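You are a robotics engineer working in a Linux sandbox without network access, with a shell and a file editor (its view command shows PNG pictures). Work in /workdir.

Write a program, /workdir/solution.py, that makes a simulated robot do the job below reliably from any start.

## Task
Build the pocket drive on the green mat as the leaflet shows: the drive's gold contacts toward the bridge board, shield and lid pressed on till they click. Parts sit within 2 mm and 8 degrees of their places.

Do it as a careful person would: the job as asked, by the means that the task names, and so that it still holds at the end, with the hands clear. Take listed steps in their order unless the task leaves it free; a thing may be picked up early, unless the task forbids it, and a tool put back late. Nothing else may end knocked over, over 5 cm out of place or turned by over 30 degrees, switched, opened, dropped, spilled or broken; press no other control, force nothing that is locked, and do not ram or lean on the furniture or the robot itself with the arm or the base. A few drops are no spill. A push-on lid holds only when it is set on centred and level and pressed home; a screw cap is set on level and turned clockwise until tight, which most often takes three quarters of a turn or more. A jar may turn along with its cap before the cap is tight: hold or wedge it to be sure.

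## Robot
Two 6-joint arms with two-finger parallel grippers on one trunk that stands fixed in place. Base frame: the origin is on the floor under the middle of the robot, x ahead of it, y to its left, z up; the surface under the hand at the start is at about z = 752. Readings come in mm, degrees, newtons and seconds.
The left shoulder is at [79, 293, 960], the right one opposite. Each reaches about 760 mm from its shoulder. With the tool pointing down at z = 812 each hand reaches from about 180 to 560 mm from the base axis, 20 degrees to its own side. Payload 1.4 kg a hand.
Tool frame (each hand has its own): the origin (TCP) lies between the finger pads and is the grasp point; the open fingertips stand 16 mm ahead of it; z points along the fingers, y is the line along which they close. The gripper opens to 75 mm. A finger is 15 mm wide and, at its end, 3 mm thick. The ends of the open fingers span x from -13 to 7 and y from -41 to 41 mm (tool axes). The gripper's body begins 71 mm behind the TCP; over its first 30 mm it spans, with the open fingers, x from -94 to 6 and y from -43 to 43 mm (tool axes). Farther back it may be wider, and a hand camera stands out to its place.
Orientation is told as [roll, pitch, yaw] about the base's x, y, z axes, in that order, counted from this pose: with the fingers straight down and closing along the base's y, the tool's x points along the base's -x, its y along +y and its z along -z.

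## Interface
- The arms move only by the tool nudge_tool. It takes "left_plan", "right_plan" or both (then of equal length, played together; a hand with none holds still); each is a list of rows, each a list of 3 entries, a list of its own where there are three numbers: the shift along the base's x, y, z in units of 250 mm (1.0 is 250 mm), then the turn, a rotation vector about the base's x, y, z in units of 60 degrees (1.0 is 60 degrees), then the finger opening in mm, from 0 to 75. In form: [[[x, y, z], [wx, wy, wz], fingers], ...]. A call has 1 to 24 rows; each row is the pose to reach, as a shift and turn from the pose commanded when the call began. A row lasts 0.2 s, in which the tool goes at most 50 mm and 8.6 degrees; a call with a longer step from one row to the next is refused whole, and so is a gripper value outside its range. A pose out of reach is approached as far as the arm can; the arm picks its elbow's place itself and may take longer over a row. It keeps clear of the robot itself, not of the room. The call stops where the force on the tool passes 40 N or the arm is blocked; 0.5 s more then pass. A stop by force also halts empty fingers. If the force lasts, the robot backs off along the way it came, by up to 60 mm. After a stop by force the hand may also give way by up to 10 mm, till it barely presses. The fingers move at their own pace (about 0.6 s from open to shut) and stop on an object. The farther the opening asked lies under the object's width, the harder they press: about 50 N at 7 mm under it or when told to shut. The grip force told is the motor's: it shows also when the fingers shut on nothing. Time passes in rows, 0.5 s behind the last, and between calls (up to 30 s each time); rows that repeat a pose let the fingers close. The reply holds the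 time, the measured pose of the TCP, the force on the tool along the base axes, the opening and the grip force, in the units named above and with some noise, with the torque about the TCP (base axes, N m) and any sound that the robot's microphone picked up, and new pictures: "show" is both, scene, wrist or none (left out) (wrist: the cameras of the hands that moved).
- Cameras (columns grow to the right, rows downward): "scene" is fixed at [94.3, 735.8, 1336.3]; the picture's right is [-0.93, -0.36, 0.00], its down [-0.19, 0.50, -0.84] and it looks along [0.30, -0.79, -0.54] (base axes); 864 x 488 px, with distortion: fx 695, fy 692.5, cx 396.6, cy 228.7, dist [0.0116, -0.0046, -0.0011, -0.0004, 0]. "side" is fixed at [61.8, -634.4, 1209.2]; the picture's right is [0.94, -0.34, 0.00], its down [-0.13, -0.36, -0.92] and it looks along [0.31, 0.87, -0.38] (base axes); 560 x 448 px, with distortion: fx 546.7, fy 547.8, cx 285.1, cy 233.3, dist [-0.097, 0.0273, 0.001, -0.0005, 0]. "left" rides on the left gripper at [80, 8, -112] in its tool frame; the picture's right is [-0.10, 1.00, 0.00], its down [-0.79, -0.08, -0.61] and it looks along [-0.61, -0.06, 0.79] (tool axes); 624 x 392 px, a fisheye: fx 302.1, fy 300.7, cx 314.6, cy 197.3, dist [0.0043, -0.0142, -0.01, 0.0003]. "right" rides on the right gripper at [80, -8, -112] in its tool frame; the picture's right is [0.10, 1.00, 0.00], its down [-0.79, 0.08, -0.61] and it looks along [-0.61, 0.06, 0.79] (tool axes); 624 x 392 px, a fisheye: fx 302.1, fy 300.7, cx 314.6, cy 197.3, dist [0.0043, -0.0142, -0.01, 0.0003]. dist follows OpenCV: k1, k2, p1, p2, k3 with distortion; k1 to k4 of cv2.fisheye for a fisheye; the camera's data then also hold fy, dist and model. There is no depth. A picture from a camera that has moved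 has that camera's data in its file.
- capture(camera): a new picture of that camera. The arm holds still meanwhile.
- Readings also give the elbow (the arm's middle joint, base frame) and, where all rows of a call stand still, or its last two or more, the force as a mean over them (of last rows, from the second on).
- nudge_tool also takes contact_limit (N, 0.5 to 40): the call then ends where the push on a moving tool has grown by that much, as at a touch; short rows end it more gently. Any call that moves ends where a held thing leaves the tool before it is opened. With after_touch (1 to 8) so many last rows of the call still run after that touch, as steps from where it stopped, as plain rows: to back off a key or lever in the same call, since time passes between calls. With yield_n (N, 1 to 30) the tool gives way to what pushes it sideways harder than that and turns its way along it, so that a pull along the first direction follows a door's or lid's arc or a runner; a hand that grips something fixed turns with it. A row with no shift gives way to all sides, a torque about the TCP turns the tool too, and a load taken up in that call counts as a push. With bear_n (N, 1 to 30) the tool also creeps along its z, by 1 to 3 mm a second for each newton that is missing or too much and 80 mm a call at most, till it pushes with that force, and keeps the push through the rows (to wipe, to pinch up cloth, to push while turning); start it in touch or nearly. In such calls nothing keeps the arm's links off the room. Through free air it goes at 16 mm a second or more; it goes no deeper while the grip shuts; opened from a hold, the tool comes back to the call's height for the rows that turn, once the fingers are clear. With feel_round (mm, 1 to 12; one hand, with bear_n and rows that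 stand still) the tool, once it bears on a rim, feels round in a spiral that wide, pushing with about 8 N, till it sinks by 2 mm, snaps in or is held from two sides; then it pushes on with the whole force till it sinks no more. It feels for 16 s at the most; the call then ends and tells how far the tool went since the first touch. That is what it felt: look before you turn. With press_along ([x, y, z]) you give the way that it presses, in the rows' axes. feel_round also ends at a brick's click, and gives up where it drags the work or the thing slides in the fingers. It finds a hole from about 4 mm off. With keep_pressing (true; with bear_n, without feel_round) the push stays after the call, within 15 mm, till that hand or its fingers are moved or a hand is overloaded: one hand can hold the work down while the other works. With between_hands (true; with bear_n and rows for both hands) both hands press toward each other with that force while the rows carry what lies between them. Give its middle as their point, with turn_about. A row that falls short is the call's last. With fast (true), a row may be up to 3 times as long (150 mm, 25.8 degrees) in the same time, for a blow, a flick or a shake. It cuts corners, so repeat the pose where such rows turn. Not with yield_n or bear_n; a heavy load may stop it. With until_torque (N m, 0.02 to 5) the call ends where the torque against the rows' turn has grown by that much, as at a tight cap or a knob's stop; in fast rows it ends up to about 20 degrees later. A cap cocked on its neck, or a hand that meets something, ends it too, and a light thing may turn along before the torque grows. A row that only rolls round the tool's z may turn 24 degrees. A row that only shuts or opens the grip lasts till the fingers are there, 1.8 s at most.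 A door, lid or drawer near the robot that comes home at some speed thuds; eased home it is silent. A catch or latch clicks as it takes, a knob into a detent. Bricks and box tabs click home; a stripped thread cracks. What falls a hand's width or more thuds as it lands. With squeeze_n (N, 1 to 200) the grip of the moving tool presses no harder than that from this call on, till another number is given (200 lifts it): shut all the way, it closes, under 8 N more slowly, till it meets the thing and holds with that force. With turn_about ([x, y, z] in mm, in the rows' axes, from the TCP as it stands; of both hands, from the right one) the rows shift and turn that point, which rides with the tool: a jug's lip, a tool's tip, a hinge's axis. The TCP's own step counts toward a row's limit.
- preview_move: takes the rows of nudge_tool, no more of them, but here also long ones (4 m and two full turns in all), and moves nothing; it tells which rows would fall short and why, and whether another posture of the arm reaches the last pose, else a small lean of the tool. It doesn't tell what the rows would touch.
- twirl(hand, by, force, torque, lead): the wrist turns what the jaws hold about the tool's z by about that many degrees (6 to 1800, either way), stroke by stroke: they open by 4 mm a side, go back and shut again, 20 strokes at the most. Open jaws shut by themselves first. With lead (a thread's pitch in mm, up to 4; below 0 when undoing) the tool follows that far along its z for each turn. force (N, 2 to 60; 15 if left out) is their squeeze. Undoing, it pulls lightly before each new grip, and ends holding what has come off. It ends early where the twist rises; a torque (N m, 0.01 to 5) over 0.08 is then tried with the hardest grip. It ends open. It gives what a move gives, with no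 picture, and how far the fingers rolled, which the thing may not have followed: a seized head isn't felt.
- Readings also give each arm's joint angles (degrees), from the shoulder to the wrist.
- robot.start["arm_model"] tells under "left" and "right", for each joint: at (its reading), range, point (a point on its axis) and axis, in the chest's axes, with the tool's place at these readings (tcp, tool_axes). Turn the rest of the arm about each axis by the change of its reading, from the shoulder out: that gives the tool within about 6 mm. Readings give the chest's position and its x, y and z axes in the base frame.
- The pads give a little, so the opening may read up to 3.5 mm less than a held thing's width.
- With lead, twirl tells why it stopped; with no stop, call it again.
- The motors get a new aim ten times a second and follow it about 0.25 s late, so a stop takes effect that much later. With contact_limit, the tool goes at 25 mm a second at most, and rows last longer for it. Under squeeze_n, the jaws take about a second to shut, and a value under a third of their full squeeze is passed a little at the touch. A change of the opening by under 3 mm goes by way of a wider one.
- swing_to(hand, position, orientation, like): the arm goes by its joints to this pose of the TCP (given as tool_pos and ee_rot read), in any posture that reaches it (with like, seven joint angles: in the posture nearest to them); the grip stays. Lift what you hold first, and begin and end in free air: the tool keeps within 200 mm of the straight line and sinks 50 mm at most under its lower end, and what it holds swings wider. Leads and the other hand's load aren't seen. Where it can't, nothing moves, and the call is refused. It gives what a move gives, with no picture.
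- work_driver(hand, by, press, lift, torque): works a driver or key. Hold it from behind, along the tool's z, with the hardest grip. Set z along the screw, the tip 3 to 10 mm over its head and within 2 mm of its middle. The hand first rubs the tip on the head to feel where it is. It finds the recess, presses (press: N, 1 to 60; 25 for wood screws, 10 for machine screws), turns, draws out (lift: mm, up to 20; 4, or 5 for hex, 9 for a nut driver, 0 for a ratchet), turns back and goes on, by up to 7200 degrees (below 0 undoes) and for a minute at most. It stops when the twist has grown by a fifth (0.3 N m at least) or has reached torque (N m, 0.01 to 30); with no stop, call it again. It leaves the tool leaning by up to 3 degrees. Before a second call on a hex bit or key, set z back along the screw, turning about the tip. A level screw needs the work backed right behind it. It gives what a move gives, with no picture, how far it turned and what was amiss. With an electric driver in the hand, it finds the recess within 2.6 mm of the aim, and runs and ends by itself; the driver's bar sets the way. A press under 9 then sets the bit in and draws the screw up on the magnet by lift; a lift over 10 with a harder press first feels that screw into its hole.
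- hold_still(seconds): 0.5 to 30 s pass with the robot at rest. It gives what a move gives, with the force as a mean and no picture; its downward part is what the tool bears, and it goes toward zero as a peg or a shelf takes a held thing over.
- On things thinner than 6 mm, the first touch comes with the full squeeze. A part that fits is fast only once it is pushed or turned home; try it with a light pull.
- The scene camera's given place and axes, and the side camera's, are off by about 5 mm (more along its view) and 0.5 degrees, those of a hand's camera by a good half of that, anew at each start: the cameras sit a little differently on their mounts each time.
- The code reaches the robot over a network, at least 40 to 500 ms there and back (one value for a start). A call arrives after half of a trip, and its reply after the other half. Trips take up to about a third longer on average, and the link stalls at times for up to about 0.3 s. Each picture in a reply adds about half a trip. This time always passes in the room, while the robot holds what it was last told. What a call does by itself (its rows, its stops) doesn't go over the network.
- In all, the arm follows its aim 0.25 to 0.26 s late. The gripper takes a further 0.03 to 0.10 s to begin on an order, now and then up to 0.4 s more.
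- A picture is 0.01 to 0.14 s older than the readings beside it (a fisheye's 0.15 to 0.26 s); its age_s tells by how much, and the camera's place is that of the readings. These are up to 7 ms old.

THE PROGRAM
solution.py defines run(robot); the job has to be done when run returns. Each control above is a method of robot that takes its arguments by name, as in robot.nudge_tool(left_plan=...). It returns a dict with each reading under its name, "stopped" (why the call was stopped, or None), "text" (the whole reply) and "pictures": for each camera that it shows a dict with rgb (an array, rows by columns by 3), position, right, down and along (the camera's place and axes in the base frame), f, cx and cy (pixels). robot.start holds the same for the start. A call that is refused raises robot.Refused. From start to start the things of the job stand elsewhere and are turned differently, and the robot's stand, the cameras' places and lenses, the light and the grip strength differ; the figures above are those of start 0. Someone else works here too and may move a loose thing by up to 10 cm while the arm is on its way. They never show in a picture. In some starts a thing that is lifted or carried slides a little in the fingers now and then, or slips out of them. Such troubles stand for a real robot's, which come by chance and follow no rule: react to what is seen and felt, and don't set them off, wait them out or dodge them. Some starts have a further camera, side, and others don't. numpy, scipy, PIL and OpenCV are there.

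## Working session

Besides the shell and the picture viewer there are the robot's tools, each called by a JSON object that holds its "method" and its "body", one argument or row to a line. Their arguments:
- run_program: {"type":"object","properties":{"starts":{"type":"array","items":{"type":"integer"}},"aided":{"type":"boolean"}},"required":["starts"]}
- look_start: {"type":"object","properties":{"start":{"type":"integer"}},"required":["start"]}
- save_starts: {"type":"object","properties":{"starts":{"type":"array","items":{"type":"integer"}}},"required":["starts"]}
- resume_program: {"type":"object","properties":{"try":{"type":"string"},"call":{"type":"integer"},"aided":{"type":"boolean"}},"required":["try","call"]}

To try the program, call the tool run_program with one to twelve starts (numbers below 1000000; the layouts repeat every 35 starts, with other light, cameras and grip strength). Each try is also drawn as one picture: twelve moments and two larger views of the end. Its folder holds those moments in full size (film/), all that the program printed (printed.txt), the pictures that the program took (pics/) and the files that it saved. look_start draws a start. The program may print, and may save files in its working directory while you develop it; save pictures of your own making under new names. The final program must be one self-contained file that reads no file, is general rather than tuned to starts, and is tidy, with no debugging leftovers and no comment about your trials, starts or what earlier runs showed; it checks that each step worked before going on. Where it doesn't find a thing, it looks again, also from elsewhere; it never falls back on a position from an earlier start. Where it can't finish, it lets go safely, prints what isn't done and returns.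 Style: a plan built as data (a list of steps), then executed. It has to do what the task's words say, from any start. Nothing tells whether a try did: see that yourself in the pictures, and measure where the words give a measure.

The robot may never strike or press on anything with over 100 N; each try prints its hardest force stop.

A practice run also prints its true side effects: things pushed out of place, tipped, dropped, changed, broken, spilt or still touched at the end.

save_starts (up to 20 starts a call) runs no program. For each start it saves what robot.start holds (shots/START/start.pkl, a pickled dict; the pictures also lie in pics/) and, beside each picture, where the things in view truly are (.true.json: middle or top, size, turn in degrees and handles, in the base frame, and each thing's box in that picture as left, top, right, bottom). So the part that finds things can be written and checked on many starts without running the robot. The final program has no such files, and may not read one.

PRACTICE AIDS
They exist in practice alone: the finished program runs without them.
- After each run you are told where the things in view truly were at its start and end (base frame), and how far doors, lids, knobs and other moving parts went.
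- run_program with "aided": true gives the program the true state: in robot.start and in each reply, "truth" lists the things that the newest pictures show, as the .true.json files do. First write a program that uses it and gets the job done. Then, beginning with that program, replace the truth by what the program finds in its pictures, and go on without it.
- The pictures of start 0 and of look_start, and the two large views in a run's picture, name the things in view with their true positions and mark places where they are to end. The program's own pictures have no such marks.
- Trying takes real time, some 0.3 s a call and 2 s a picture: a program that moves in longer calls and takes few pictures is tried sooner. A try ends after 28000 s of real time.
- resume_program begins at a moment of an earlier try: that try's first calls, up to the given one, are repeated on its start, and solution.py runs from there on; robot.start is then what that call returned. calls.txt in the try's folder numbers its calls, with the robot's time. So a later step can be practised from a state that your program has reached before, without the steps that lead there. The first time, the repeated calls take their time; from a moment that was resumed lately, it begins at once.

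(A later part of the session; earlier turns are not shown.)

```bash
cd /workdir && cat src/c_parts.py src/d_arm.py
```

```text
# ---------------------------------------------------------------- the parts (origin: middle of the foot, +x: board end)

TABLE = 752.0
ON_REST = TABLE + 14.0
FLOOR = 2.3
POCKETS = [flat(24.0, 23.0, FLOOR, 0), flat(-46.0, 23.0, FLOOR, 90),
           flat(-46.0, -23.0, FLOOR, 180), flat(24.0, -23.0, FLOOR, 270)]


def decal(name, outline, height):
    return Block(name, outline, height + 0.01, height + 0.01)


def case_blocks():
    outline = rect(-55, 55, -32, 32, 3.2)
    blocks = [Block("grey floor", outline, 0, FLOOR),
              Block("grey rim", outline, FLOOR, 5.9, hole=rect(-53.2, 53.2, -30.2, 30.2, 1.4))]
    for s in (1, -1):
        fences = [rect(x0, x1, s * 15.0, s * 15.8) for x0, x1 in ((-53.2, -38.0), (16.0, 32.0))]
        fences += [rect(x, x + 0.8, s * 15.8, s * 30.2) for x in (-38.8, 16.0, 31.2)]
        blocks += [Block("grey fence", fence, FLOOR, 4.2) for fence in fences]
        blocks += [Block("grey boss", disc(42.35, s * 19.5, 2.7), FLOOR, 4.2),
                   Block("grey pin", disc(42.35, s * 19.5, 1.25), 4.2, 8.3),
                   Block("grey post", disc(50.7, s * 27.7, 2.15), FLOOR, 11.5, top=disc(50.7, s * 27.7, 1.5))]
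    return blocks


def finger_blocks(opening, body=False):
    """Both fingers in the hand's frame: origin between their ends, z up along them, x away from the camera."""
    levels = [(1.3, -5.3, 4.8, 0, 2.3), (2.3, -5.9, 6.7, 0, 2.7), (26.5, -4.8, 26.9, 0.6, 7.5), (59.3, -5.1, 49, 2.1, 20.7)]
    levels += [(88, -6, 70, 0, 36)] * body
    blocks = []
    for s in (1, -1):
        cuts = [np.array([(back, inner / 2 + min(outer, 3)), (front, outer), (front, inner), (back, inner / 2)])
                for _, front, back, inner, outer in levels]
        cuts = [((cut + (0, opening / 2)) * (1, s))[::s] for cut in cuts]
        blocks += [Block("finger", cuts[i], levels[i][0], levels[i + 1][0], top=cuts[i + 1])
                   for i in range(len(cuts) - 1)]
    return blocks + [Block("finger body", rect(-8, 110, -75, 75), 85, 88)] * body


@dataclass
class Hold:
    """A hand pose in a part's frame and the width between the fingers there.

    Only a `firm` hold serves for fitting. The hand may lean by `pitch`, and its fingertips may then sink by `sink`.
    """
    pose: np.ndarray
    width: float
    cost: float = 0.0
    firm: bool = True
    pitch: float = 40.0
    sink: float = 0.0


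@dataclass(eq=False)
class Kind:
    """A sort of part, or one of the wrong ways in which such a part may lie (`sort` is that part, `up` its top side).

    `half` is half its length and width, and its height. `marks` are the (colour, weight, x0, x1, y0, y1) that give it
    away from above, at height `face`. `misfit` is the most that a fit of its shape may leave unexplained.
    """
    name: str
    shape: Shape
    half: tuple
    face: float
    marks: list
    holds: list
    misfit: float = 0.48
    period: int = 360
    sort: "Kind" = None
    up: tuple = (0, 0, 1)

    def __post_init__(self):
        self.sort = self.sort or self

    @property
    def big(self):
        return self.half[0] > 30

    @property
    def radius(self):
        return math.hypot(*self.half[:2])


def border(colour, weight, x, y, gap=3, width=4):
    """Marks on a frame round a part."""
    return [(colour, weight / 4, *box) for s in (1, -1) for box in (
        (-x, x, s * (y + gap), s * (y + gap + width)), (s * (x + gap), s * (x + gap + width), -y, y))]


def across(height, width):
    return [Hold(flat(0, 0, height, yaw), width) for yaw in (0, 180)]


def loose_holds(half, toward):
    """Holds across a small part, off its middle toward the walls that the fingers have to meet."""
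    x, y = 3.5 * np.asarray(toward[:2])
    return [Hold(flat(x * (yaw % 180 == 0), y * (yaw % 180 != 0), half[2] / 2 - 1, yaw), 2 * half[yaw % 180 == 0],
                 cost=2.0, firm=False, sink=max(0.0, half[2] / 2 - 3.5)) for yaw in (0, 90, 180, 270)]


def lying(kind, blocks, turn, toward=(0, 0, 0)):
    """The part made of these blocks, tipped over by a rotation of quarter turns."""
    R = rot(turn).round()
    boxes = [np.sort(np.array([(*b.outline.min(0), b.z0), (*b.outline.max(0), b.z1)]) @ R.T, 0) for b in blocks]
    low, high = np.min(boxes, (0, 1)), np.max(boxes, (0, 1))
    boxes = np.array(boxes) - (*(low + high)[:2] / 2, low[2])
    shape = Shape([Block(b.name, rect(*box[:, 0], *box[:, 1]), *box[:, 2]) for b, box in zip(blocks, boxes)])
    half = tuple((high - low) / (2, 2, 1))
    return Kind(kind.name, shape, half, kind.face, kind.marks, loose_holds(half, R @ toward), kind.misfit,
                sort=kind, up=tuple(R[:, 2]))


CASE = Kind("case", Shape(case_blocks()), (55, 32, 12), 5,
            [("pale", 1.0, -52, 52, -29, 29), *border("pale", -1.0, 55, 32), ("blue", -1.0, -52, 52, -29, 29)],
            across(1.5, 64) + [Hold(flat(x, 0, 2.9, yaw), 1.8, cost=12.0) for x in (54.1, -54.1) for yaw in (90, 270)])
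BOARD = Kind("bridge board", Shape([
    Block("green plate", rect(-9, 9, -23, 23), 0, 2.0),
    Block("steel socket", rect(-2.45, 10.25, -13.9, -1.75), 2.0, 8.9),
    Block("black chip", rect(-5.8, 5.5, 2.7, 13.6), 2.0, 4.0),
    Block("cream strip", rect(-9.15, -7.05, -13.1, 12.95), 2.0, 3.4),
    decal("hole left", disc(0, 19.5, 1.95), 2.0), decal("hole right", disc(0, -19.5, 1.95), 2.0)]), (10, 23, 8.9), 4,
    [("green", 0.2, -8, 8, 16, 22), ("green", 0.2, -8, 8, -22, -17), ("pale", 0.4, 0, 8, -12, -4),
     ("dark", 0.2, -3, 3, 5, 11), ("pale", 0.2, -9, -7, -12, 12), *border("pale", -2.0, 10, 23, 5)],
    [Hold(flat(3.9, -7.8, 4.8 if yaw % 180 else 5.4, yaw), 12.7 if yaw % 180 else 12.15) for yaw in (0, 90, 180, 270)])
SHIELD = Kind("chip shield", Shape([Block("brass can", rect(-7.1, 7.1, -7.1, 7.1, 1.4), 0, 6.4)]), (7.1, 7.1, 6.4), 5,
              [("warm", 1.0, -5, 5, -5, 5), *border("warm", -3.0, 7, 7, 6)],
              [Hold(flat(0, 0, 2.6, yaw), 14.2) for yaw in (0, 90, 180, 270)], misfit=0.56, period=90)
BUMPER = Kind("bumper", Shape([
    Block("rubber floor", rect(-6.5, 6.5, -6.5, 6.5), 0, 2.8),
    Block("rubber wall", rect(4.45, 6.5, -6.5, 6.5), 2.8, 11.8),
    Block("rubber wall", rect(-6.5, 4.45, 4.45, 6.5), 2.8, 11.8)]), (6.5, 6.5, 11.8), 5,
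    [("blue", 1.0, -4, 4, -4, 4), *border("blue", -3.0, 7, 7, 9)],
    [Hold(flat(x, y, 6.6, yaw), 2.05, cost, pitch=8) for x, y, yaw, cost in (
        (5.5, -3.8, 270, 0.0), (-3.8, 5.5, 180, 0.0), (5.5, -7.8, 90, 1.2), (-7.8, 5.5, 0, 1.2))]
    + loose_holds((6.5, 6.5, 11.8), (1, 1)), misfit=0.56)
DRIVE = Kind("drive", Shape([
    Block("steel body", rect(-39, 39, -26.85, 26.85, 1.6), 0, 7.9),
    decal("paper label", rect(-35.4, 17.9, -24, 24), 7.9), decal("blue band", rect(17.9, 27.1, -24, 24), 7.9),
    decal("gold contacts", rect(33.8, 38.9, -18.75, 18.75), 7.9)]), (39, 27, 7.9), 7.9,
    [("pale", 0.5, -33, 15, -22, 22), ("blue", 0.5, 20, 25, -22, 22), ("warm", 0.25, 35, 38, -17, 17),
     ("blue", -1.0, -33, 15, -22, 22), *border("pale", -0.3, 39, 27)],
    across(2.8, 53.7))
LID = Kind("lid", Shape([
    Block("dark shell", rect(-55, 55, -31.8, 31.8, 2.8), 0, 11.8, top=rect(-54.7, 54.7, -31.5, 31.5, 2.8)),
    decal("orange stripe", rect(41.75, 50.85, -28, 28), 11.8)]), (55, 32, 11.8), 11.8,
    [("dark", 0.5, -52, 38, -29, 29), ("warm", 0.6, 44, 49, -26, 26), ("warm", -1.0, -52, 38, -29, 29),
     *border("dark", -0.2, 55, 32, 8)],
    across(4.0, 63.6))

ROUND_STRIPE = flat(92.6, 0, 0, 180)
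INSIDE = Shape([decal("floor", rect(-50, 50, -27, 27), FLOOR)])
HOLLOW_CAN = [Block("brass roof", rect(-7.1, 7.1, -7.1, 7.1), 5.6, 6.4)] + [
    Block("brass wall", rect(-7.1, 7.1, 6.3, 7.1), 0, 5.6).at(flat(0, 0, 0, yaw)) for yaw in (0, 90, 180, 270)]

# The ways in which a part that fell may come to lie.
LIES = {CASE: [CASE], DRIVE: [DRIVE], LID: [LID],
        BOARD: [BOARD] + [lying(BOARD, BOARD.shape.blocks[:4], (0, angle, 0)) for angle in (90, 180)],
        SHIELD: [SHIELD] + [lying(SHIELD, HOLLOW_CAN, (0, angle, 0)) for angle in (90, 180)],
        BUMPER: [BUMPER] + [lying(BUMPER, BUMPER.shape.blocks, turn, (1, 1, -1))
                            for turn in ((0, 90, 0), (-90, 0, 0), (0, -90, 0), (90, 0, 0), (0, 180, 0))]}

# Where each sort of part may sit in the case, and how far above its seat it first meets what guides it.
SEATS = {BOARD: [flat(42.35, 0, 4.2)], SHIELD: [flat(42.2, 8.15, 6.2, yaw) for yaw in (0, 90, 180, 270)],
         BUMPER: POCKETS, DRIVE: [flat(-11.0, 0, 5.1)], LID: [flat(0, 0, 5.9)]}
ENTRY = {BOARD: 4.4, SHIELD: 2.0, BUMPER: 1.9, DRIVE: 9.0, LID: 8.0}
COUNTS = {CASE: 1, LID: 1, DRIVE: 1, BOARD: 1, SHIELD: 1, BUMPER: 4}
# The black board on which the bridge board, shield and drive come: its place in the bridge board's frame, its half size.
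TRAY = (flat(0, 20, TABLE - ON_REST), (52, 95, 4))
ON_TRAY = {DRIVE: flat(0, 70, 0), BOARD: flat(0, 0, 0), SHIELD: flat(0, -50, 0)}

TINTS = {"rubber": "blue", "blue": "blue", "brass": "warm", "orange": "warm", "green": "green", "dark": "plain",
         "steel": "plain"}
LOOKALIKES = {BUMPER: ("rubber", "blue"), SHIELD: ("brass", "gold", "orange")}


def colour_maps(rgb, gain):
    """How far each pixel belongs to each colour, from 0 to 1. `gain` brings the mat to its usual colour."""
    r, g, b = np.moveaxis(rgb.astype(np.float32) * gain, -1, 0)
    burnt = np.clip((rgb.min(-1) - 190.0) / 40, 0, 1)

    def ramp(value, low, high):
        return np.clip((value - low) / (high - low), 0, 1)

    maps = {"green": ramp((g - np.maximum(r, b)) / (g + 8), 0.08, 0.18) * (1 - burnt),
            "blue": ramp((b - g) / (b + 8), 0.10, 0.20) * ramp((b - r) / (b + 8), 0.25, 0.4),
            "warm": ramp((r - b) / (r + 15), 0.28, 0.45) * ramp(r / (g + 1), 0.9, 1.0)}
    neutral = np.clip(1 - sum(maps.values()), 0, 1)
    light = ramp((r + g + b) / 3, 75, 110)
    return {**maps, "plain": neutral, "pale": neutral * light, "dark": neutral * (1 - light)}


def mat_gain(rgb):
    """Channel gains that undo a camera's exposure and colour cast, judged by the mat; None if little of it shows."""
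    pixels = rgb[::4, ::4].reshape(-1, 3).astype(np.float32)
    r, g, b = pixels.T
    mat = pixels[(g > 1.22 * r) & (g > 1.08 * b) & (g > 35)]
    return np.array([70, 122, 88], np.float32) / np.median(mat, 0) if len(mat) > 0.04 * len(pixels) else None


class Plot:
    """A grid over the table."""

    def __init__(self, x0, x1, y0, y1, step):
        self.step, self.corner = step, np.array([x0, y0], float)
        self.xy = np.dstack(np.meshgrid(np.arange(x0, x1, step), np.arange(y0, y1, step), indexing="ij")).astype(float)

    def paint(self, view, camera, height, gain, slant=65):
        """Colour maps of a picture laid onto the grid at that height, and which cells the picture shows."""
        points = np.dstack([self.xy, np.full(self.xy.shape[:2], height)])
        local = carry(inv(camera), points)
        pixels = view.project(local).astype(np.float32)
        shown = view.inside(pixels, 4) & (local[..., 2] > 0)
        shown &= camera[2, 3] - height > math.cos(math.radians(slant)) * norm(local, axis=-1)
        if view.hidden is not None:
            shown &= cv2.remap(view.hidden.astype(np.uint8), pixels, None, cv2.INTER_NEAREST) == 0
        maps = colour_maps(cv2.remap(view.rgb, pixels, None, cv2.INTER_LINEAR), gain)
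        return {name: (values * shown).astype(np.float32) for name, values in maps.items()}, shown

    def search(self, maps, kind, count, alone=True):
        """The likeliest (score, x, y, yaw) of a kind of part; unless it lies `alone`, pale things may be next to it."""
        margin = int(80 / self.step)
        padded = {name: np.pad(cv2.blur(values, (2, 2)) if kind.big else values, margin) for name, values in maps.items()}
        rows, columns = self.xy.shape[:2]
        best, best_yaw = np.full((rows, columns), -9.0, np.float32), np.zeros((rows, columns))
        spots = []
        for colour, weight, x0, x1, y0, y1 in kind.marks:
            if not alone and kind is not CASE and colour == "pale" and weight < 0:
                continue
            pitch = 13 if kind.big else 4
            xs, ys = (np.linspace(a, b, int(abs(b - a) / pitch + 1.6)) if abs(b - a) > 0.4 * pitch else [(a + b) / 2]
                      for a, b in ((x0, x1), (y0, y1)))
            spots += [(colour, weight / (len(xs) * len(ys)), x, y) for x in xs for y in ys]
        for yaw in np.arange(0, {CASE: 180, BUMPER: 1, SHIELD: 1}.get(kind, 360), 7.5 if kind.big else 15):
            score = np.zeros((rows, columns), np.float32)
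            cells = np.round(carry(flat(0, 0, 0, yaw), [(x, y, 0) for _, _, x, y in spots]) / self.step).astype(int)
            for (colour, weight, _, _), (i, j, _) in zip(spots, cells + margin):
                score += np.float32(weight) * padded[colour][i:i + rows, j:j + columns]
            best_yaw[score > best] = yaw
            best = np.maximum(best, score)
        found, best = [], cv2.GaussianBlur(best, (0, 0), 0.6 if kind.big else 1.0)
        for _ in range(count):
            cell = np.unravel_index(best.argmax(), best.shape)
            found.append((float(best[cell]), *self.xy[cell], best_yaw[cell]))
            best[norm(self.xy - self.xy[cell], axis=-1) < max(14, 0.6 * kind.radius)] = -9
        return found


# ---------------------------------------------------------------- one arm

SHOULDER, UPPER_ARM, FOREARM, CRANK, WRIST_LINK = 20.0, 264.0, 252.24, 13.76, 74.0
WRIST = np.array([44.0, 0.0, 182.3])
TOOL = pose((0, 0, 16), np.diag([-1.0, 1.0, -1.0]))
LIMITS = np.array([[-100, 100], [-25, 118], [26, 170], [-88, 88], [30, 150], [-118, 118]], float)
# Points of the hand, and the least x at which they keep clear of the beam that carries the arms.
BEAM_GUARD = np.array([[44, 0, 230, 252], [-80, 0, 128, 136], [94, 0, 100, 200]], float)
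CARRY_HEIGHT = TABLE + 34.0
WIND_UP = 5.0

# What the readings may hide: joint zeros, sag that goes with posture, play, camera mount, and the arm's own mount.
ZERO, SAG, PLAY, MOUNT, BASE = (slice(i, i + 6) for i in range(0, 30, 6))
ERROR_SIGMAS = np.array([[0.8, 1.1, 1.0, 3.0, 2.5, 2.5], [0.4, 0.4, 0.4, 0.5, 0.4, 0.15], [0.13, 0.1, 0.07, 0.12, 0.14, 0.1],
                         [3.0, 3.0, 3.0, 0.4, 0.4, 0.4], [2.5, 3.0, 3.5, 0.6, 0.7, 0.01]]).ravel()
WRIST_SAG = 0.9
MID_JOINTS = np.array([30.0, 35.0, 100.0, 45.0, 90.0, 0.0])
# The posture in which the readings tell the fingertips' place best.
HOME_JOINTS = np.array([3.0, 30.0, 100.0, 50.0, 90.0, 3.0])


class Trouble(Exception):
    """A step did not go as it should."""


def turn_about(axis, degrees):
    """Rotation matrices about one axis, for any number of angles."""
    angle, (i, j) = np.radians(degrees), ((1, 2), (2, 0), (0, 1))[axis]
    turn = np.zeros((*np.shape(angle), 3, 3))
    turn[..., axis, axis] = 1
    turn[..., i, i] = turn[..., j, j] = np.cos(angle)
    turn[..., j, i], turn[..., i, j] = np.sin(angle), -np.sin(angle)
    return turn


def between(start, end, share):
    """A pose on the straight way from one pose to another."""
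    turn = Rotation.from_matrix(end[:3, :3] @ start[:3, :3].T).as_rotvec(degrees=True)
    return pose(start[:3, 3] + share * (end[:3, 3] - start[:3, 3]), rot(share * turn) @ start[:3, :3])


def apart(a, b):
    """Distance and angle between two poses."""
    return norm(a[:3, 3] - b[:3, 3]), norm(to_six(inv(a) @ b)[3:])


def off_beam(hands):
    return (hands[..., 0, :3] @ BEAM_GUARD[:, :3].T + hands[..., 0, 3:] - BEAM_GUARD[:, 3]).min(-1)


class Arm:
    """An arm, its camera and its gripper. `read` and `aim` are hand poses as the motors have them; `hand` is true."""

    def __init__(self, robot, name):
        self.robot, self.name, self.side = robot, name, 1 if name == "left" else -1
        self.base = np.array(robot.start["chest position"]).round() + (60, 300 * self.side, 0)
        self.home = pose(self.forward(HOME_JOINTS)[:3, 3])
        self.errors = np.zeros(len(ERROR_SIGMAS))
        self.errors[BASE] = (0, 0, 0, 0.25 * self.side, -0.6, 0)
        self.note(robot.start)
        self.aim, self.lag, self.lessons, self.opening = self.read, np.zeros(6), 0, 75.0
        self.mount = inv(self.read) @ View(robot.start["pictures"][name]).told
        self.tips = inv(self.mount)
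        self.held, self.held_width, self.snapped = None, 0.0, False

    def note(self, reply):
        turn = Rotation.from_euler("xyz", reply[f"{self.name}_ee_rot"], degrees=True).as_matrix()
        self.read = pose(reply[f"{self.name}_tool_pos"], turn) @ flat(0, 0, -16)
        self.joints = self.inverse(self.read)
        self.width, self.force = reply[f"{self.name}_gripper_width"], np.array(reply[f"{self.name}_force"])
        self.reply = reply

    def forward(self, joints):
        """Hand poses for any number of sets of joint angles."""
        q = np.moveaxis(joints, -1, 0)
        swing, pitch = turn_about(2, -self.side * q[0]), q[1] + q[2] + q[3]
        angles, links = np.radians(np.stack([q[1], q[1] + q[2] - CRANK, pitch], -1)), (UPPER_ARM, FOREARM, WRIST_LINK)
        hands = np.zeros((*np.shape(pitch), 4, 4))
        turn = hands[..., :3, :3] = (swing @ turn_about(1, pitch - 180) @ turn_about(0, self.side * (q[4] - 90))
                                     @ turn_about(2, self.side * q[5]))
        out, up = (SHOULDER + np.sin(angles) @ links)[..., None], (np.cos(angles) @ links)[..., None]
        hands[..., :3, 3], hands[..., 3, 3] = self.base + swing[..., 0] * out + swing[..., 2] * up - turn @ WRIST, 1
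        return hands

    def inverse(self, hands):
        """Joint angles for any number of hand poses. Out of reach, the elbow's angle comes out too small."""
        turn = hands[..., :3, :3]
        x, y, z = np.moveaxis(hands[..., :3, 3] + turn @ WRIST - self.base, -1, 0)
        swing = np.arctan2(y, x)
        c, s = np.cos(swing)[..., None], np.sin(swing)[..., None]
        out, sideways = c * turn[..., 0, :] + s * turn[..., 1, :], c * turn[..., 1, :] - s * turn[..., 0, :]
        pitch = np.arctan2(out[..., 2], turn[..., 2, 2]) + np.pi
        reach, z = np.hypot(x, y) - SHOULDER - WRIST_LINK * np.sin(pitch), z - WRIST_LINK * np.cos(pitch)
        bend = np.arccos(np.clip((reach ** 2 + z ** 2 - UPPER_ARM ** 2 - FOREARM ** 2) / (2 * UPPER_ARM * FOREARM), -1, 1))
        lift = np.arctan2(reach, z) - np.arctan2(FOREARM * np.sin(bend), UPPER_ARM + FOREARM * np.cos(bend))
        elbow = bend + math.radians(CRANK)
        return np.degrees(np.stack([-self.side * swing, lift, elbow, pitch - lift - elbow,
                                    np.pi / 2 - self.side * np.arcsin(np.clip(sideways[..., 2], -1, 1)),
                                    self.side * np.arctan2(sideways[..., 0], sideways[..., 1])], -1))

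    @staticmethod
    def _slack(joints, errors):
        load = (joints - MID_JOINTS) / 60
        load[..., 3] = np.sin(np.radians(joints[..., 1:4].sum(-1)))
        return errors[ZERO] + errors[PLAY] + load * (errors[SAG] + (0, 0, 0, WRIST_SAG, 0, 0))

    def error_covariance(self):
        mix = np.eye(len(ERROR_SIGMAS))
        mix[BASE, ZERO][:3] = (self.home - self.forward(HOME_JOINTS + np.eye(6)))[:, :3, 3].T
        return mix @ np.diag(ERROR_SIGMAS ** 2) @ mix.T

    def _footing(self, errors):
        return self.home @ from_six(errors[BASE]) @ inv(self.home)

    def camera_at(self, joints, errors):
        frame = self._footing(errors) @ self.forward(joints + self._slack(joints, errors))
        return frame @ self.mount @ from_six(errors[MOUNT])

    @property
    def camera(self):
        return self.camera_at(self.joints, self.errors)

    @property
    def hand(self):
        return self.camera @ self.tips

    def joints_for(self, hands):
        to_tips = self.mount @ from_six(self.errors[MOUNT]) @ self.tips
        true = self.inverse(inv(self._footing(self.errors)) @ hands @ inv(to_tips))
        return true - self._slack(true - self._slack(true, self.errors), self.errors)

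    def room(self, hands):
        """How far true hand poses are from the arm's limits, in about degrees; below 0 they cannot be reached."""
        joints = self.joints_for(hands)
        return np.minimum(np.minimum(joints - LIMITS[:, 0], LIMITS[:, 1] - joints).min(-1), off_beam(self.forward(joints)))

    def command_for(self, hand):
        """The aim at which the hand, on its way down, comes to rest in this true pose."""
        frame = self.forward(self.joints_for(hand))
        return pose(frame[:3, 3] - self.lag[:3], rot(-self.lag[3:]) @ frame[:3, :3])

    def miss(self):
        return np.r_[self.read[:3, 3] - self.aim[:3, 3], to_six(self.read @ inv(self.aim))[3:]]

    def line(self, start, end, rows=1, stride=40.0):
        distance, angle = apart(start, end)
        rows = max(rows, int(distance / stride) + 1, int(angle / 7) + 1)
        return [between(start, end, (i + 1) / rows) for i in range(rows)]

    def arc(self, start, end):
        """A way that swings round the shoulder and turns each wrist joint evenly, so that none meets its limit."""
        ends = self.inverse(np.array([start, end]))
        wrists = [carry(T, WRIST) - self.base for T in (start, end)]
        count = 12 + int(np.abs(ends[1] - ends[0]).max())
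        way, least = [], [min(10.0, off_beam(T)) for T in (start, end)]
        for share in np.linspace(0, 1, count):
            frame = self.forward(ends[0] + share * (ends[1] - ends[0]))
            wrist = carry(frame, WRIST) - self.base
            wrist[:2] *= np.interp(share, (0, 1), [norm(w[:2]) for w in wrists]) / norm(wrist[:2])
            frame[:2, 3] = (self.base + wrist - frame[:3, :3] @ WRIST)[:2]
            frame[2, 3] = np.interp(share, (0, 1), (start[2, 3], end[2, 3]))
            frame[0, 3] += max(0.0, np.interp(share, (0, 1), least) - off_beam(frame))
            way.append(frame)
        kept = [start]
        for this, following in zip(way[1:], way[2:]):
            distance, angle = apart(kept[-1], following)
            if distance > 42 or angle > 8:
                kept.append(this)
        return kept[1:] + [end]

    def rows(self, aims, openings):
        start = self.aim @ TOOL
        return [[((tool[:3, 3] - start[:3, 3]) / 250).tolist(), (to_six(tool @ inv(start))[3:] / 60).tolist(), float(gap)]
                for tool, gap in zip((aim @ TOOL for aim in aims), openings)]

    def play(self, aims, opening=None, look=False, **options):
        """Sends the hand through these aims, with one opening for all or one each. Tells whether all were played."""
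        openings = list(np.broadcast_to(self.opening if opening is None else opening, len(aims)))
        aims, openings = list(aims) + aims[-1:] * look, openings + openings[-1:] * look
        while aims:
            count = len(aims) if len(aims) <= 24 else min(24, len(aims) - 4)
            show = {"show": "wrist"} if look and count == len(aims) else {}
            reply = self.robot.nudge_tool(**{f"{self.name}_plan": self.rows(aims[:count], openings[:count])},
                                          **show, **options)
            self.note(reply)
            for sound in re.findall(r"\b(snap|click|pop)", " ".join(re.findall(r"heard.*", reply["text"]))):
                self.snapped = sound != "pop"
            trace_call(self, aims[count - 1], reply)
            self.aim, self.opening = aims[count - 1], openings[count - 1]
            if reply["stopped"] or "out of reach" in reply["text"]:
                self.aim, self.lag, self.lessons = self.read, np.zeros(6), 0
                return False
            aims, openings = aims[count:], openings[count:]
        return True

    def must_play(self, aims, opening=None, look=False, **options):
        if not self.play(aims, opening, look, **options):
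            raise Trouble(f"the {self.name} arm stopped: {self.reply['stopped'] or 'out of reach'}")
        if self.held is not None and self.opening == 0 and abs(self.width - self.held_width) > 1.2:
            raise Trouble(f"the {self.held.kind.name} slipped in the fingers")

    def learn_lag(self, touching=False):
        """Learns from the last way down how far from its aim the hand comes to rest."""
        if touching and self.pressing() > 5.0:
            return
        self.lessons = 1 if not touching and norm((self.miss() - self.lag)[:3]) > 6 else self.lessons + 1
        gain = np.maximum(1 / self.lessons, (0.35, 0.35, 0.25, 0.5, 0.5, 0.5))
        self.lag += gain * (self.miss() - self.lag) * (np.array([1, 1, 0, 0, 0, 1]) if touching else 1)

    def way_down(self, above, goal):
        """A small swing aside, which takes up the play in the joints always the same way, and then briskly down."""
        out = above[:2, 3] - self.base[:2]
        aside = moved(above, np.array([-out[1], out[0], 0]) * self.side * WIND_UP / norm(out))
        return [aside] * 2 + [above] * 2 + self.line(above, goal, stride=11)

    def way_up(self, height):
        start = moved(self.aim, (0, 0, max(0.0, height - self.aim[2, 3])))
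        return start, self.line(self.aim, start, rows=2, stride=25) if start[2, 3] > self.aim[2, 3] + 0.5 else []

    def travel(self, hand, opening=None, clearance=0.0):
        """Goes up to a safe height, over to a true hand pose and down to it, and takes a picture."""
        goal = self.command_for(hand)
        start, rise = self.way_up(CARRY_HEIGHT + clearance + self.read[2, 3] - self.hand[2, 3])
        hops = [max(8.0, CARRY_HEIGHT + share * clearance - hand[2, 3]) for share in (1, 0.7, 0.4, 0)]
        hop = next((hop for hop in hops if self.room(moved(hand, (0, 0, hop))) > 0), hops[-1])
        down = self.way_down(moved(goal, (0, 0, hop)), goal)
        way = self.arc(start, down[0]) + down[1:]
        self.must_play(rise + way, [self.opening] * len(rise) + [self.opening if opening is None else opening] * len(way), True)
        self.lessons = min(self.lessons, 1)
        self.learn_lag()

    def drop_to(self, hand, hop, look=True):
        """Comes down to a true hand pose nearby, from `hop` above it."""
        goal = self.command_for(hand)
        start, rise = self.way_up(goal[2, 3] + hop)
        down = self.way_down(moved(goal, (0, 0, hop)), goal)
        over = self.line(start, moved(down[0], (0, 0, start[2, 3] - down[0][2, 3])), stride=25)
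        self.must_play(rise + over + self.line(over[-1], down[0], stride=25) + down[2:], look=look)

    def settle(self, hand, hop, tolerance=0.9):
        """Comes down to a true hand pose in free air, and again until the readings show it within the tolerance."""
        for attempt in range(5):
            self.drop_to(hand, hop, look=False)
            if self.pressing() > 3.5:
                raise Trouble(f"the {self.name} hand met something on its way down")
            self.learn_lag()
            if np.abs(self.hand[:3, 3] - hand[:3, 3]).max() < tolerance * (1 + attempt / 4):
                return

    def rise(self, height, opening=None, look=False):
        self.must_play(self.line(self.aim, moved(self.aim, (0, 0, height)), rows=2, stride=20), opening, look)

    def shift(self, down, look=False):
        self.must_play(self.line(self.aim, moved(self.aim, (0, 0, -down)), stride=6), look=look)

    def pressing(self):
        """How many mm the aim lies deeper than the hand would need in free air."""
        return self.miss()[2] - self.lag[2]

    def set_fingers(self, opening, **options):
        self.must_play([self.aim], opening, **options)

    def ease_open(self, opening):
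        """Stops pressing before the fingers open, so that the hand does not sink when they do."""
        eased = moved(self.aim, (0, 0, np.clip(self.pressing() + 0.5, 0.0, 25.0)))
        self.play([eased] * 4, [self.opening] * 3 + [opening])
```

```bash
cd /workdir && cat src/e_world.py
```

```text
# ---------------------------------------------------------------- what is known of the table

def from_state(numbers):
    """The pose of a part from its x, y, z, lean about x and y, and yaw."""
    return pose(numbers[:3], rot((*numbers[3:5], 0)) @ turn_about(2, numbers[5]))


def to_state(T):
    return np.r_[T[:3, 3], to_six(T @ flat(0, 0, 0, -yaw_of(T)))[3:5], yaw_of(T)]


def block_boxes(block):
    """(pose of the foot, half size and height) of the box round a block; a ring gives four."""
    low, high = block.outline.min(0), block.outline.max(0)
    corners = [(low, high)]
    if block.hole is not None:
        (x0, y0), (x1, y1) = block.hole.min(0), block.hole.max(0)
        corners = [(low, (x0, high[1])), (low, (high[0], y0)), ((x1, low[1]), high), ((low[0], y1), high)]
    return [(flat(*np.add(a, b) / 2, 0), (*np.subtract(b, a) / 2, block.z1)) for a, b in corners]


def hits(points, boxes, margin):
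    """For each set of points, whether one lies in or under one of the boxes."""
    touched = np.zeros(points.shape[:-2], bool)
    for T, half in boxes:
        local = carry(inv(T), points)
        touched |= ((np.abs(local[..., :2]) < np.add(half[:2], margin)).all(-1) & (local[..., 2] < half[2] + margin)).any(-1)
    return touched


class Thing:
    """A part. It lies loose (`place` tells where), is held (`in_hand`), or is fitted (`seat`, in the case's frame).

    It is `upset` from when it falls, goes missing or is found askew until it is seen to stand upright on its own.
    """

    def __init__(self, world, kind, score):
        self.world, self.kind, self.score = world, kind, score
        self.slot = slice(len(world.state), len(world.state) + 6)
        self.own_shape, self.riders, self.failed_holds = kind.shape, [], []
        self.holder = self.gripped = self.in_hand = self.seat = self.move = None
        self.measured = self.upset = self.checked = self.clicked = False

    @property
    def shape(self):
        return self.own_shape if self.kind is self.kind.sort else self.kind.shape

    @property
    def place(self):
        if self.seat is not None:
            return self.world.case.place @ self.seat
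        if self.holder is not None:
            return self.holder.hand @ self.in_hand
        return from_state(self.world.state[self.slot])

    @property
    def middle(self):
        return carry(self.place, (0, 0, self.kind.half[2] / 2))

    def covers(self, point, margin):
        return (np.abs(carry(inv(self.place), point)[:2]) < np.add(self.kind.half[:2], margin)).all()


@dataclass
class Sight:
    """A picture of a hand's camera, with the fingers masked."""
    view: View
    arm: Arm
    joints: np.ndarray
    gain: np.ndarray

    @property
    def camera(self):
        return self.arm.camera_at(self.joints, self.arm.errors)


def tinted(fit, gain):
    """Whether the coloured faces of a fitted shape have their colours."""
    votes = {}
    for name, (colour, area) in fit.colours.items():
        tint = TINTS.get(name.split()[0])
        if tint and name.endswith("top"):
            votes.setdefault(tint, []).append((colour_maps(np.maximum(colour, 0), gain)[tint], area))
    return all(sum((share - 0.3) * area for share, area in faces) >= -2 for faces in votes.values())


def believable(fit, kind, gain, least_seen=0.45, clutter=0.0):
    return (fit is not None and fit.misfit < kind.misfit + clutter and fit.seen > least_seen
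            and (kind is CASE or tinted(fit, gain)))


def board_end(view, shape, T):
    """The case's pose the right way round, judged by what is inside it; None if that does not show."""
    view, fittings = view.masked(~INSIDE.cover(view, T)), Shape(shape.blocks[2:])
    poses = [T, T @ flat(0, 0, 0, 180)]
    fits = [refine(view, fittings, T, spread(0.7, 0.7, 0.7, 0.3, 0.3, 0.5), reach=2, steps=3) for T in poses]
    misfits = [1.0 if fit is None else min(fit.misfit, 1.0) for fit in fits]
    trace("board end", misfits)
    return poses[np.argmin(misfits)] if min(misfits) < max(misfits) - 0.15 else None


def identify(view, kind, shape, guess, prior, yaws):
    """The best fit of a shape at a spot, of all the ways in which it may be turned."""
    guesses = [guess @ flat(0, 0, 0, yaw) for yaw in yaws] + [guess @ ROUND_STRIPE] * (kind is LID)
    fits = [refine(view, shape, T, prior, reach=16 if kind.big else 4, fine=False, steps=8 if kind.big else 3)
            for T in guesses]
    rough = sorted(((f, T) for f, T in zip(fits, guesses) if f is not None), key=lambda pair: pair[0].misfit)
    fits = [f for f in (refine(view, shape, T, prior, start=f.T) for f, T in rough[:4]) if f is not None]
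    fit = min(fits, key=lambda f: -f.explained if kind is LID else f.misfit, default=None)
    if kind is CASE and fit is not None:
        T = board_end(view, shape, fit.T)
        return None if T is None else refine(view, shape, T, prior)
    return fit


def fit_noise(fit, kind):
    """Covariance of a fitted pose, with the errors that sharpness and shading cause."""
    along = np.r_[inv(fit.T)[:3, 3], 0, 0, 0] * (0.0025 if kind.big else 0.03)
    return (2 * inv(fit.info + spread(30, 30, 30, 20, 20, 20)) + np.outer(along, along)
            + np.diag(np.square([0.1, 0.1, 0.1, 0.25, 0.25, 0.05])))


class Guess:
    """How a part may lie, pieced together from pictures taken from several sides."""

    def __init__(self, kind, shape, start, sigma, camera_sigma):
        self.kind, self.shape, self.start, self.misfits = kind, shape, start, []
        self.prior = spread(*[sigma] * 3, *[3 * sigma] * 3)
        self.info, self.pull = self.prior / 4, np.zeros(6)
        self.noise = np.diag([camera_sigma ** 2] * 3 + [0.0] * 3)

    @property
    def offset(self):
        return np.linalg.solve(self.info, self.pull)

    @property
    def place(self):
        return self.start @ from_six(self.offset)

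    def add(self, view, gain, eye, clutter):
        """Takes in a picture. `eye` is the pose, as the camera has it, of the frame in which the part is placed."""
        fit = refine(view, self.shape, eye @ self.place, self.prior, reach=8 if self.prior[0, 0] < 0.2 else 4)
        good = believable(fit, self.kind, gain, 0.4, clutter)
        self.misfits.append(fit.misfit if good else 1.0)
        trace("   view", self.kind.name, self.kind.up, fit and to_six(inv(eye @ self.start) @ fit.T), fit and fit.misfit, good)
        if good:
            weight = inv(fit_noise(fit, self.kind) + self.noise)
            self.info, self.pull = self.info + weight, self.pull + weight @ to_six(inv(eye @ self.start) @ fit.T)


class World:
    """One Kalman filter over the errors of both arms and the places of the loose parts, and a map of the free mat."""

    def __init__(self, robot):
        self.robot = robot
        self.arms = [Arm(robot, "left"), Arm(robot, "right")]
        count = len(ERROR_SIGMAS)
        self.slots = {arm: slice(i * count, (i + 1) * count) for i, arm in enumerate(self.arms)}
        self.state = np.concatenate([arm.errors for arm in self.arms])
        self.cov = block_diag(*(arm.error_covariance() for arm in self.arms))
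        self.loose, self.fitted, self.fixtures = [], [], []
        self.active, self.bounds = None, None
        self.gains, self.last_joints = {}, {arm: arm.joints for arm in self.arms}
        self.tip_fits, self.close_looks = {arm: [] for arm in self.arms}, dict.fromkeys(self.arms, 0)
        self.plot = Plot(100, 820, -460, 500, 4.0)
        self.green, self.weight = (np.zeros(self.plot.xy.shape[:2]) for _ in range(2))

    def known(self, sort=None):
        """The loose parts that were seen from close by."""
        return [t for t in self.loose if (t.measured or t.upset) and sort in (None, t.kind.sort)]

    def inside(self, sort):
        return [t for t in self.fitted if t.kind is sort]

    def missing(self, sort):
        return max(0, COUNTS[sort] - len(self.known(sort)) - len(self.inside(sort)))

    @property
    def case(self):
        return next(iter(self.known(CASE)), None)

    # -------- the filter

    def add(self, kind, place, score):
        thing = Thing(self, kind, score)
        self.state, self.cov = np.pad(self.state, (0, 6)), np.pad(self.cov, (0, 6))
        self.put(thing, place, 30, 30)
        self.loose.append(thing)
        return thing

    def put(self, thing, place, sigma, sigma_yaw, resting=True):
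        """Forgets where a thing was and takes it to be about here, `resting` level at just this height or not."""
        self.state[thing.slot] = to_state(place)
        self.cov[thing.slot], self.cov[:, thing.slot] = 0, 0
        height, lean = (1.0, 3.0) if not resting else (0.1, 0.02) if place[2, 3] < TABLE + 1 else (0.3, 0.05)
        self.cov[thing.slot, thing.slot] = np.diag(np.square([sigma, sigma, height, lean, lean, sigma_yaw]))

    def disturb(self, thing, sigma):
        self.cov[thing.slot, thing.slot] += np.diag([sigma, sigma, 0, 0, 0, sigma]) ** 2

    def _loosen(self, arm, factor):
        play = np.r_[self.slots[arm]][PLAY]
        self.cov[play, play] += np.square(factor * ERROR_SIGMAS[PLAY])

    def _share_errors(self):
        for arm, slot in self.slots.items():
            arm.errors = self.state[slot].copy()

    def _expect(self, sight, thing, state):
        """The thing's pose in the camera's frame at this state, and its slope by the state."""
        arm, slot = sight.arm, self.slots[sight.arm]

        def seen(x):
            return inv(arm.camera_at(sight.joints, x[slot])) @ from_state(x[thing.slot])

        T, slope = seen(state), np.zeros((6, len(state)))
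        for i in np.r_[slot, thing.slot]:
            nudged = state.copy()
            nudged[i] += 1e-3
            slope[:, i] = to_six(inv(T) @ seen(nudged)) / 1e-3
        return T, slope

    def _update(self, sight, thing, fit, limit=40.0):
        """Takes in a fitted pose, unless it is at odds with what is known."""
        state = self.state
        for _ in range(2):
            T, slope = self._expect(sight, thing, state)
            surprise = to_six(inv(T) @ fit.T) + slope @ (state - self.state)
            weight = inv(slope @ self.cov @ slope.T + fit_noise(fit, thing.kind))
            gain = self.cov @ slope.T @ weight
            state = self.state + gain @ surprise
        trace("update", thing.kind.name, to_six(inv(self._expect(sight, thing, self.state)[0]) @ fit.T), surprise @ weight @ surprise, fit.misfit, fit.seen)
        if surprise @ weight @ surprise > limit:
            return False
        self.state, self.cov = state, self.cov - gain @ slope @ self.cov
        self._share_errors()
        thing.measured, thing.score = True, 2.0
        self.close_looks[sight.arm] += thing.kind.big
        return True

    def height_doubt(self, arm):
        """Standard deviation of the height of the fingertips where they are now."""
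        slot, steps = self.slots[arm], np.eye(len(arm.errors)) * 1e-3
        slope = np.array([(arm.camera_at(arm.joints, arm.errors + step) @ arm.tips - arm.hand)[2, 3] for step in steps])
        return math.sqrt(slope @ self.cov[slot, slot] @ slope) / 1e-3

    # -------- the mat and what stands on it

    def map_mat(self, view, camera, gain, trust):
        maps, shown = self.plot.paint(view, camera, TABLE, gain, 58 if trust > 1 else 72)
        self.weight = np.where(shown, np.minimum(self.weight, 3) + trust, self.weight)
        self.green += shown * (maps["green"] - self.green) * trust / np.maximum(self.weight, trust)
        self.bounds = None

    def mat_bounds(self):
        """Least and greatest x and y of the green mat."""
        if self.bounds is not None:
            return self.bounds
        green = cv2.morphologyEx((self.green > 0.45).astype(np.uint8), cv2.MORPH_OPEN, np.ones((5, 5), np.uint8))
        count, labels, stats, _ = cv2.connectedComponentsWithStats(green)
        large = [i for i in range(1, count) if stats[i, cv2.CC_STAT_AREA] * self.plot.step ** 2 > 7000]
        if not large:
            raise Trouble("the green mat is not in view")
        points = self.plot.xy[np.isin(labels, large)]
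        self.bounds = points.min(0), points.max(0)
        return self.bounds

    def footprint(self, place, half, margin=0.0):
        local = (self.plot.xy - place[:2, 3]) @ place[:2, :2]
        return (np.abs(local) < np.add(half[:2], margin)).all(-1)

    def free_room(self, mover):
        """For each cell of the map, how far the bare mat reaches round it once this thing is lifted."""
        free = cv2.medianBlur((self.green > 0.5).astype(np.uint8), 3) > 0
        if mover.holder is None and mover.place[2, 3] < TABLE + 5:
            free |= self.footprint(mover.place, mover.kind.half, 12)
        for place, half in self.boxes(mover):
            free &= ~self.footprint(place, half, 2)
        return cv2.distanceTransform(np.pad(free, 1).astype(np.uint8), cv2.DIST_L2, 5)[1:-1, 1:-1] * self.plot.step

    def boxes(self, but=None, around=None):
        """Boxes round all that stands on the table. A case that reaches to the point `around` comes in detail."""
        boxes = list(self.fixtures)
        for thing in self.loose:
            if thing.measured and thing is not but and thing.holder is None:
                if thing.kind is CASE and around is not None and thing.covers(around, 25):
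                    boxes += [(thing.place @ T, half) for block in thing.shape.blocks for T, half in block_boxes(block)]
                else:
                    boxes.append((thing.place, thing.kind.half))
        return boxes

    def level_at(self, point, but):
        """Height of what a part would rest on at this point."""
        return max([TABLE] + [T[2, 3] + half[2] for T, half in self.boxes(but, point)
                              if (np.abs(carry(inv(T), point)[:2]) < half[:2]).all()])

    def taken(self, point, kind):
        """Whether a known part of another kind lies at a spot."""
        return any(t.covers(point, 4) for t in self.loose if t.measured and t.kind is not kind and t.holder is None)

    # -------- pictures

    def see(self, arm):
        """Takes in the picture of the arm's last reply."""
        view = View(arm.reply["pictures"][arm.name])
        keep = np.ones(len(self.state))
        keep[self.slots[arm]][PLAY] = math.exp(-0.4 - np.abs(arm.joints - self.last_joints[arm]).mean() / 10)
        self.last_joints[arm] = arm.joints
        self.state, self.cov = self.state * keep, self.cov * np.outer(keep, keep)
        self.cov[self.slots[arm], self.slots[arm]] += np.diag((1 - keep[self.slots[arm]] ** 2) * ERROR_SIGMAS ** 2)
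        self._share_errors()
        gain = mat_gain(view.rgb)
        if gain is not None or arm not in self.gains:
            self.gains[arm] = np.ones(3, np.float32) if gain is None else gain
        if len(self.tip_fits[arm]) < 5 and arm.held is None and arm.width > 50:
            self._find_tips(arm, view)
        fingers = Shape(finger_blocks(arm.width, body=True)).cover(view, arm.tips, 2)
        fingers[275:] = True
        sight = Sight(view.masked(fingers), arm, arm.joints, self.gains[arm])
        if self.close_looks[arm] >= 2 and arm.held is None:
            self.map_mat(sight.view, sight.camera, sight.gain, 10.0)
        return sight

    def _find_tips(self, arm, view):
        """Measures where the fingertips are in the camera's frame."""
        lower = np.zeros((view.height, view.width), bool)
        lower[232:] = True
        fit = refine(view.masked(lower), Shape(finger_blocks(arm.width)), inv(arm.mount),
                     spread(4, 4, 4, 0.2, 0.1, 0.2), reach=16)
        if fit is not None and fit.misfit < 0.5:
            self.tip_fits[arm].append(to_six(arm.mount @ fit.T))
            arm.tips = inv(arm.mount) @ from_six(np.median(self.tip_fits[arm], 0))
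            trace("tips", arm.name, self.tip_fits[arm][-1], fit.misfit)

    def candidates(self, view, camera, gain, kind, level, near=None, radius=400.0, alone=True):
        """(score, pose) of what looks like this kind of part, standing at this level over the mat."""
        low, high = self.mat_bounds()
        beyond = 14 if alone or kind is BOARD else 45
        low, high = low - beyond, high + beyond
        if near is not None:
            low, high = np.maximum(low, near - radius), np.minimum(high, near + radius)
        if (high - low).min() < 20:
            return []
        plot = Plot(low[0], high[0], low[1], high[1], 3.0 if kind.big else 2.0)
        maps, _ = plot.paint(view, camera, level + kind.face, gain, 72)
        found = [(score, flat(x, y, level, yaw))
                 for score, x, y, yaw in plot.search(maps, kind, 6 if kind is BUMPER else 3, alone)]
        return [(score, T) for score, T in found if (score > 0.42 and not self.taken(T[:3, 3], kind) if alone else score > 0.3)]

    def glance(self, view, camera, gain):
        """Notes what a far picture seems to show of the missing parts, to be checked from close by."""
        for kind in filter(self.missing, COUNTS):
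            for score, place in self.candidates(view, camera, gain, kind, ON_REST if kind in ON_TRAY else TABLE):
                same = [t for t in self.loose if t.kind is kind and apart(t.place, place)[0] < 18 + 0.4 * kind.radius]
                if not same:
                    self.add(kind, place, score)
                elif not same[0].measured:
                    same[0].score = min(1.9, max(same[0].score, score) + 0.1)

    @staticmethod
    def _without_held(sight):
        held = sight.arm.held
        return sight.view.masked(held.shape.cover(sight.view, sight.arm.tips @ held.in_hand, 3)) if held else sight.view

    def in_view(self, sight, thing):
        """The share of a thing that the picture should show."""
        local = carry(inv(sight.camera) @ thing.place, thing.kind.shape.points)
        pixels = sight.view.project(local)
        pixels = pixels[sight.view.inside(pixels, 6) & (local[:, 2] > 0)].astype(int)
        return (~self._without_held(sight).hidden[pixels[:, 1], pixels[:, 0]]).sum() / len(local)

    def measure(self, sight, thing, least_seen=0.45, insist=True):
        """Fits a thing about where it is expected, and takes the result in; to `insist`, even if it has shifted."""
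        T, slope = self._expect(sight, thing, self.state)
        doubt = 2 * slope @ self.cov @ slope.T + np.diag([1.0, 1.0, 1.0, 0.5, 0.5, 1.0])
        reach = 2 * sight.view.focal[0] * math.sqrt(np.trace(doubt[:3, :3])) / norm(T[:3, 3])
        fit = refine(self._without_held(sight), thing.shape, T, inv(doubt), reach=min(max(reach, 4), 16))
        trace_fit(sight, thing.shape, fit, T, 'measure ' + thing.kind.name)
        if believable(fit, thing.kind, sight.gain, least_seen, 0.2 * thing.upset):
            if self._update(sight, thing, fit):
                return True
            if insist:
                self.disturb(thing, 2.0)
                self._loosen(sight.arm, 3.0)
                return self._update(sight, thing, fit)
        trace("not measured", thing.kind.name, fit and (fit.misfit, fit.seen, tinted(fit, sight.gain)))
        return False

    def steady(self, sight, but=None):
        """Corrects the arm's errors by the large parts that show well and lie undisturbed."""
        for thing in self.known():
            covered = any(t.upset and t.kind.big and norm(t.middle - thing.middle) < 100 for t in self.loose)
            if (thing.kind.big and thing is not but and thing.holder is None and not covered
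                    and norm(thing.middle - sight.camera[:3, 3]) < 320 and self.in_view(sight, thing) > 0.7):
                self.measure(sight, thing, insist=False)

    def hunt(self, sight, thing, radius=140.0):
        """Searches a picture for a thing that is not just where it was expected; the nearest of its kind will do."""
        view, kind, before = self._without_held(sight), thing.kind, thing.place
        found = self.candidates(view, sight.camera, sight.gain, kind, before[2, 3], before[:2, 3], radius)
        twins = [t for t in self.known(kind) if t is not thing]
        lean = 0.7 if self.close_looks[sight.arm] >= 2 else 3.0
        yaws = {CASE: (0, 180), BUMPER: range(0, 360, 30), SHIELD: (0, 30, 60)}.get(kind, (0,))
        for _, guess in sorted(found, key=lambda c: apart(before, c[1])[0] - 60 * c[0]):
            if any(apart(t.place, guess)[0] < 12 for t in twins):
                continue
            fit = identify(view, kind, thing.shape, inv(sight.camera) @ guess, spread(8, 8, 3 * lean, lean, lean, 20), yaws)
            trace("identify", kind.name, guess[:2, 3], fit and (fit.misfit, fit.seen, tinted(fit, sight.gain)))
            if not believable(fit, kind, sight.gain):
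                continue
            trace_fit(sight, thing.shape, fit, fit.T, 'hunt ' + thing.kind.name)
            place = sight.camera @ fit.T
            self.put(thing, flat(*place[:2, 3], guess[2, 3], yaw_of(place)), 30, 30)
            if self._update(sight, thing, fit):
                return True
            self.put(thing, before, 30, 30)
        return False

    def spot(self, sight, thing, least_seen=0.45):
        """Measures a known thing, which may have been shifted on the mat. Tells whether it was found."""
        return self.measure(sight, thing, least_seen) or (thing.place[2, 3] < TABLE + 1 and self.hunt(sight, thing))

    def search(self, sight, thing):
        """Guesses at how an upset part lies, at the spot of a picture that looks most like it."""
        sort, view, eye, best = thing.kind.sort, sight.view, inv(sight.camera), []
        for other in self.loose + self.fitted:
            alike = [b for b in other.kind.shape.blocks if b.name.split()[0] in LOOKALIKES.get(sort, ())]
            if alike and other.measured:
                view = view.masked(Shape(alike).cover(view, eye @ other.place, 4))
        for _, guess in self.candidates(view, sight.camera, sight.gain, sort, TABLE, alone=False)[:3]:
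            ray, level = sight.camera[:3, 3] - carry(guess, (0, 0, sort.face)), TABLE
            for _ in range(2):
                level = self.level_at(guess[:3, 3] + ray * (level - TABLE) / ray[2], thing)
            guess, found = moved(guess, ray * (level - TABLE) / ray[2]), []
            for kind in LIES[sort]:
                shape = thing.own_shape if kind is sort else kind.shape
                yaws = (0, 180) if kind.big else range(0, kind.period, 30)
                fit = identify(sight.view, kind, shape, eye @ guess, spread(8, 8, 12 if kind.big else 3, 8, 8, 20), yaws)
                trace("search", kind.name, kind.up, guess[:3, 3], fit and (fit.misfit, fit.seen, tinted(fit, sight.gain)))
                if believable(fit, kind, sight.gain, 0.7, 0.25):
                    found.append((fit.misfit, Guess(kind, shape, sight.camera @ fit.T, 2.5, 0.6)))
            if found and (not best or min(m for m, _ in found) < min(m for m, _ in best)):
                best = found
        return [guess for _, guess in sorted(best, key=lambda pair: pair[0])]

    def adopt(self, thing, guess):
        """Takes a guess for the truth. The thing stays upset unless it stands upright on the mat or on its rest."""
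        place, kind = guess.place, guess.kind
        middle = carry(place, (0, 0, kind.half[2] / 2))
        on_tray = kind in ON_TRAY and hits(np.array([[(*middle[:2], TABLE)]]), self.fixtures, 0.0)[0]
        level = ON_REST if on_tray else self.level_at(middle, thing)
        resting = tilt_of(place) < (2.0 if kind.big else 7.0) and abs(place[2, 3] - level) < 3.5
        if resting or tilt_of(place) > 25:
            place = flat(*middle[:2], level if resting else middle[2] - kind.half[2] / 2, yaw_of(place))
        thing.kind, thing.measured = kind, True
        thing.upset = not (resting and kind is kind.sort and (on_tray or level == TABLE))
        self.put(thing, place, 2, 3, resting)

    def lose(self, thing):
        """Notes that a thing is no longer where or as it should be."""
        place = thing.place
        if thing.holder is not None:
            thing.holder.held = thing.holder = None
            place = flat(*place[:2, 3], TABLE, yaw_of(place))
        if thing.seat is not None:
            self.fitted.remove(thing)
            self.loose.append(thing)
            thing.seat = None
            self._furnish_case()
        thing.measured, thing.upset = False, True
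        self.put(thing, place, 30, 30)

    # -------- parts in the hand and in the case

    def take(self, arm, thing, in_hand):
        if thing.holder is None and thing.place[2, 3] < TABLE + 1:
            self.green[self.footprint(thing.place, thing.kind.half, 10)] = 1.0
        arm.held, arm.held_width, thing.holder, thing.in_hand, thing.gripped = thing, arm.width, arm, in_hand, in_hand

    def release(self, arm):
        thing, place = arm.held, arm.held.place
        arm.held = thing.holder = None
        self.put(thing, flat(*place[:2, 3], TABLE, yaw_of(place)), 3, 4)

    def measure_held(self, sight):
        """Fits the part in the fingers. A small part keeps its height and lean there, which one picture cannot tell."""
        arm, thing = sight.arm, sight.arm.held
        prior = spread(3, 0.5, 1.0, 1.0, 3, 1.5) if thing.kind.big else spread(3, 0.3, 0.005, 0.005, 0.005, 0.7)
        axes = np.kron(np.eye(2), flat(0, 0, 0, yaw_of(thing.gripped))[:3, :3])
        fit = refine(sight.view, thing.shape, arm.tips @ thing.gripped, axes.T @ prior @ axes, start=arm.tips @ thing.in_hand,
                     reach=8 if thing.kind.big else 4)
        trace_fit(sight, thing.shape, fit, arm.tips @ thing.gripped, 'held ' + thing.kind.name)
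        return inv(arm.tips) @ fit.T if believable(fit, thing.kind, sight.gain, 0.15, 0.12) else None

    def without_neighbours(self, sight, thing):
        """The picture without the other fitted parts, as far as they stand beside this one."""
        eye, others = inv(sight.camera), [t for t in self.fitted if t is not thing and t.kind is not SHIELD]
        hidden = np.any([t.shape.cover(sight.view, eye @ t.place, 1) for t in others] + [sight.view.hidden], 0)
        return sight.view.masked(hidden & ~thing.shape.cover(sight.view, eye @ thing.place, 2))

    def fit_in(self, thing, seat):
        if thing in self.loose:
            self.loose.remove(thing)
            self.fitted.append(thing)
        thing.seat = flat(*seat[:3, 3], yaw_of(seat))
        self._furnish_case()

    def fasten(self, thing, carrier):
        """Makes a part that has snapped onto another one a piece of it."""
        place = inv(carrier.seat) @ thing.seat
        carrier.own_shape = Shape(carrier.shape.blocks + [block.at(place) for block in thing.shape.blocks])
        carrier.riders = [(place, thing.kind.half)]
        self._furnish_case()

    def _furnish_case(self):
        parts = [t for t in self.fitted if not (t.kind is SHIELD and t.clicked)]
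        self.case.own_shape = Shape(CASE.shape.blocks + [b.at(t.seat) for t in parts for b in t.shape.blocks])
```

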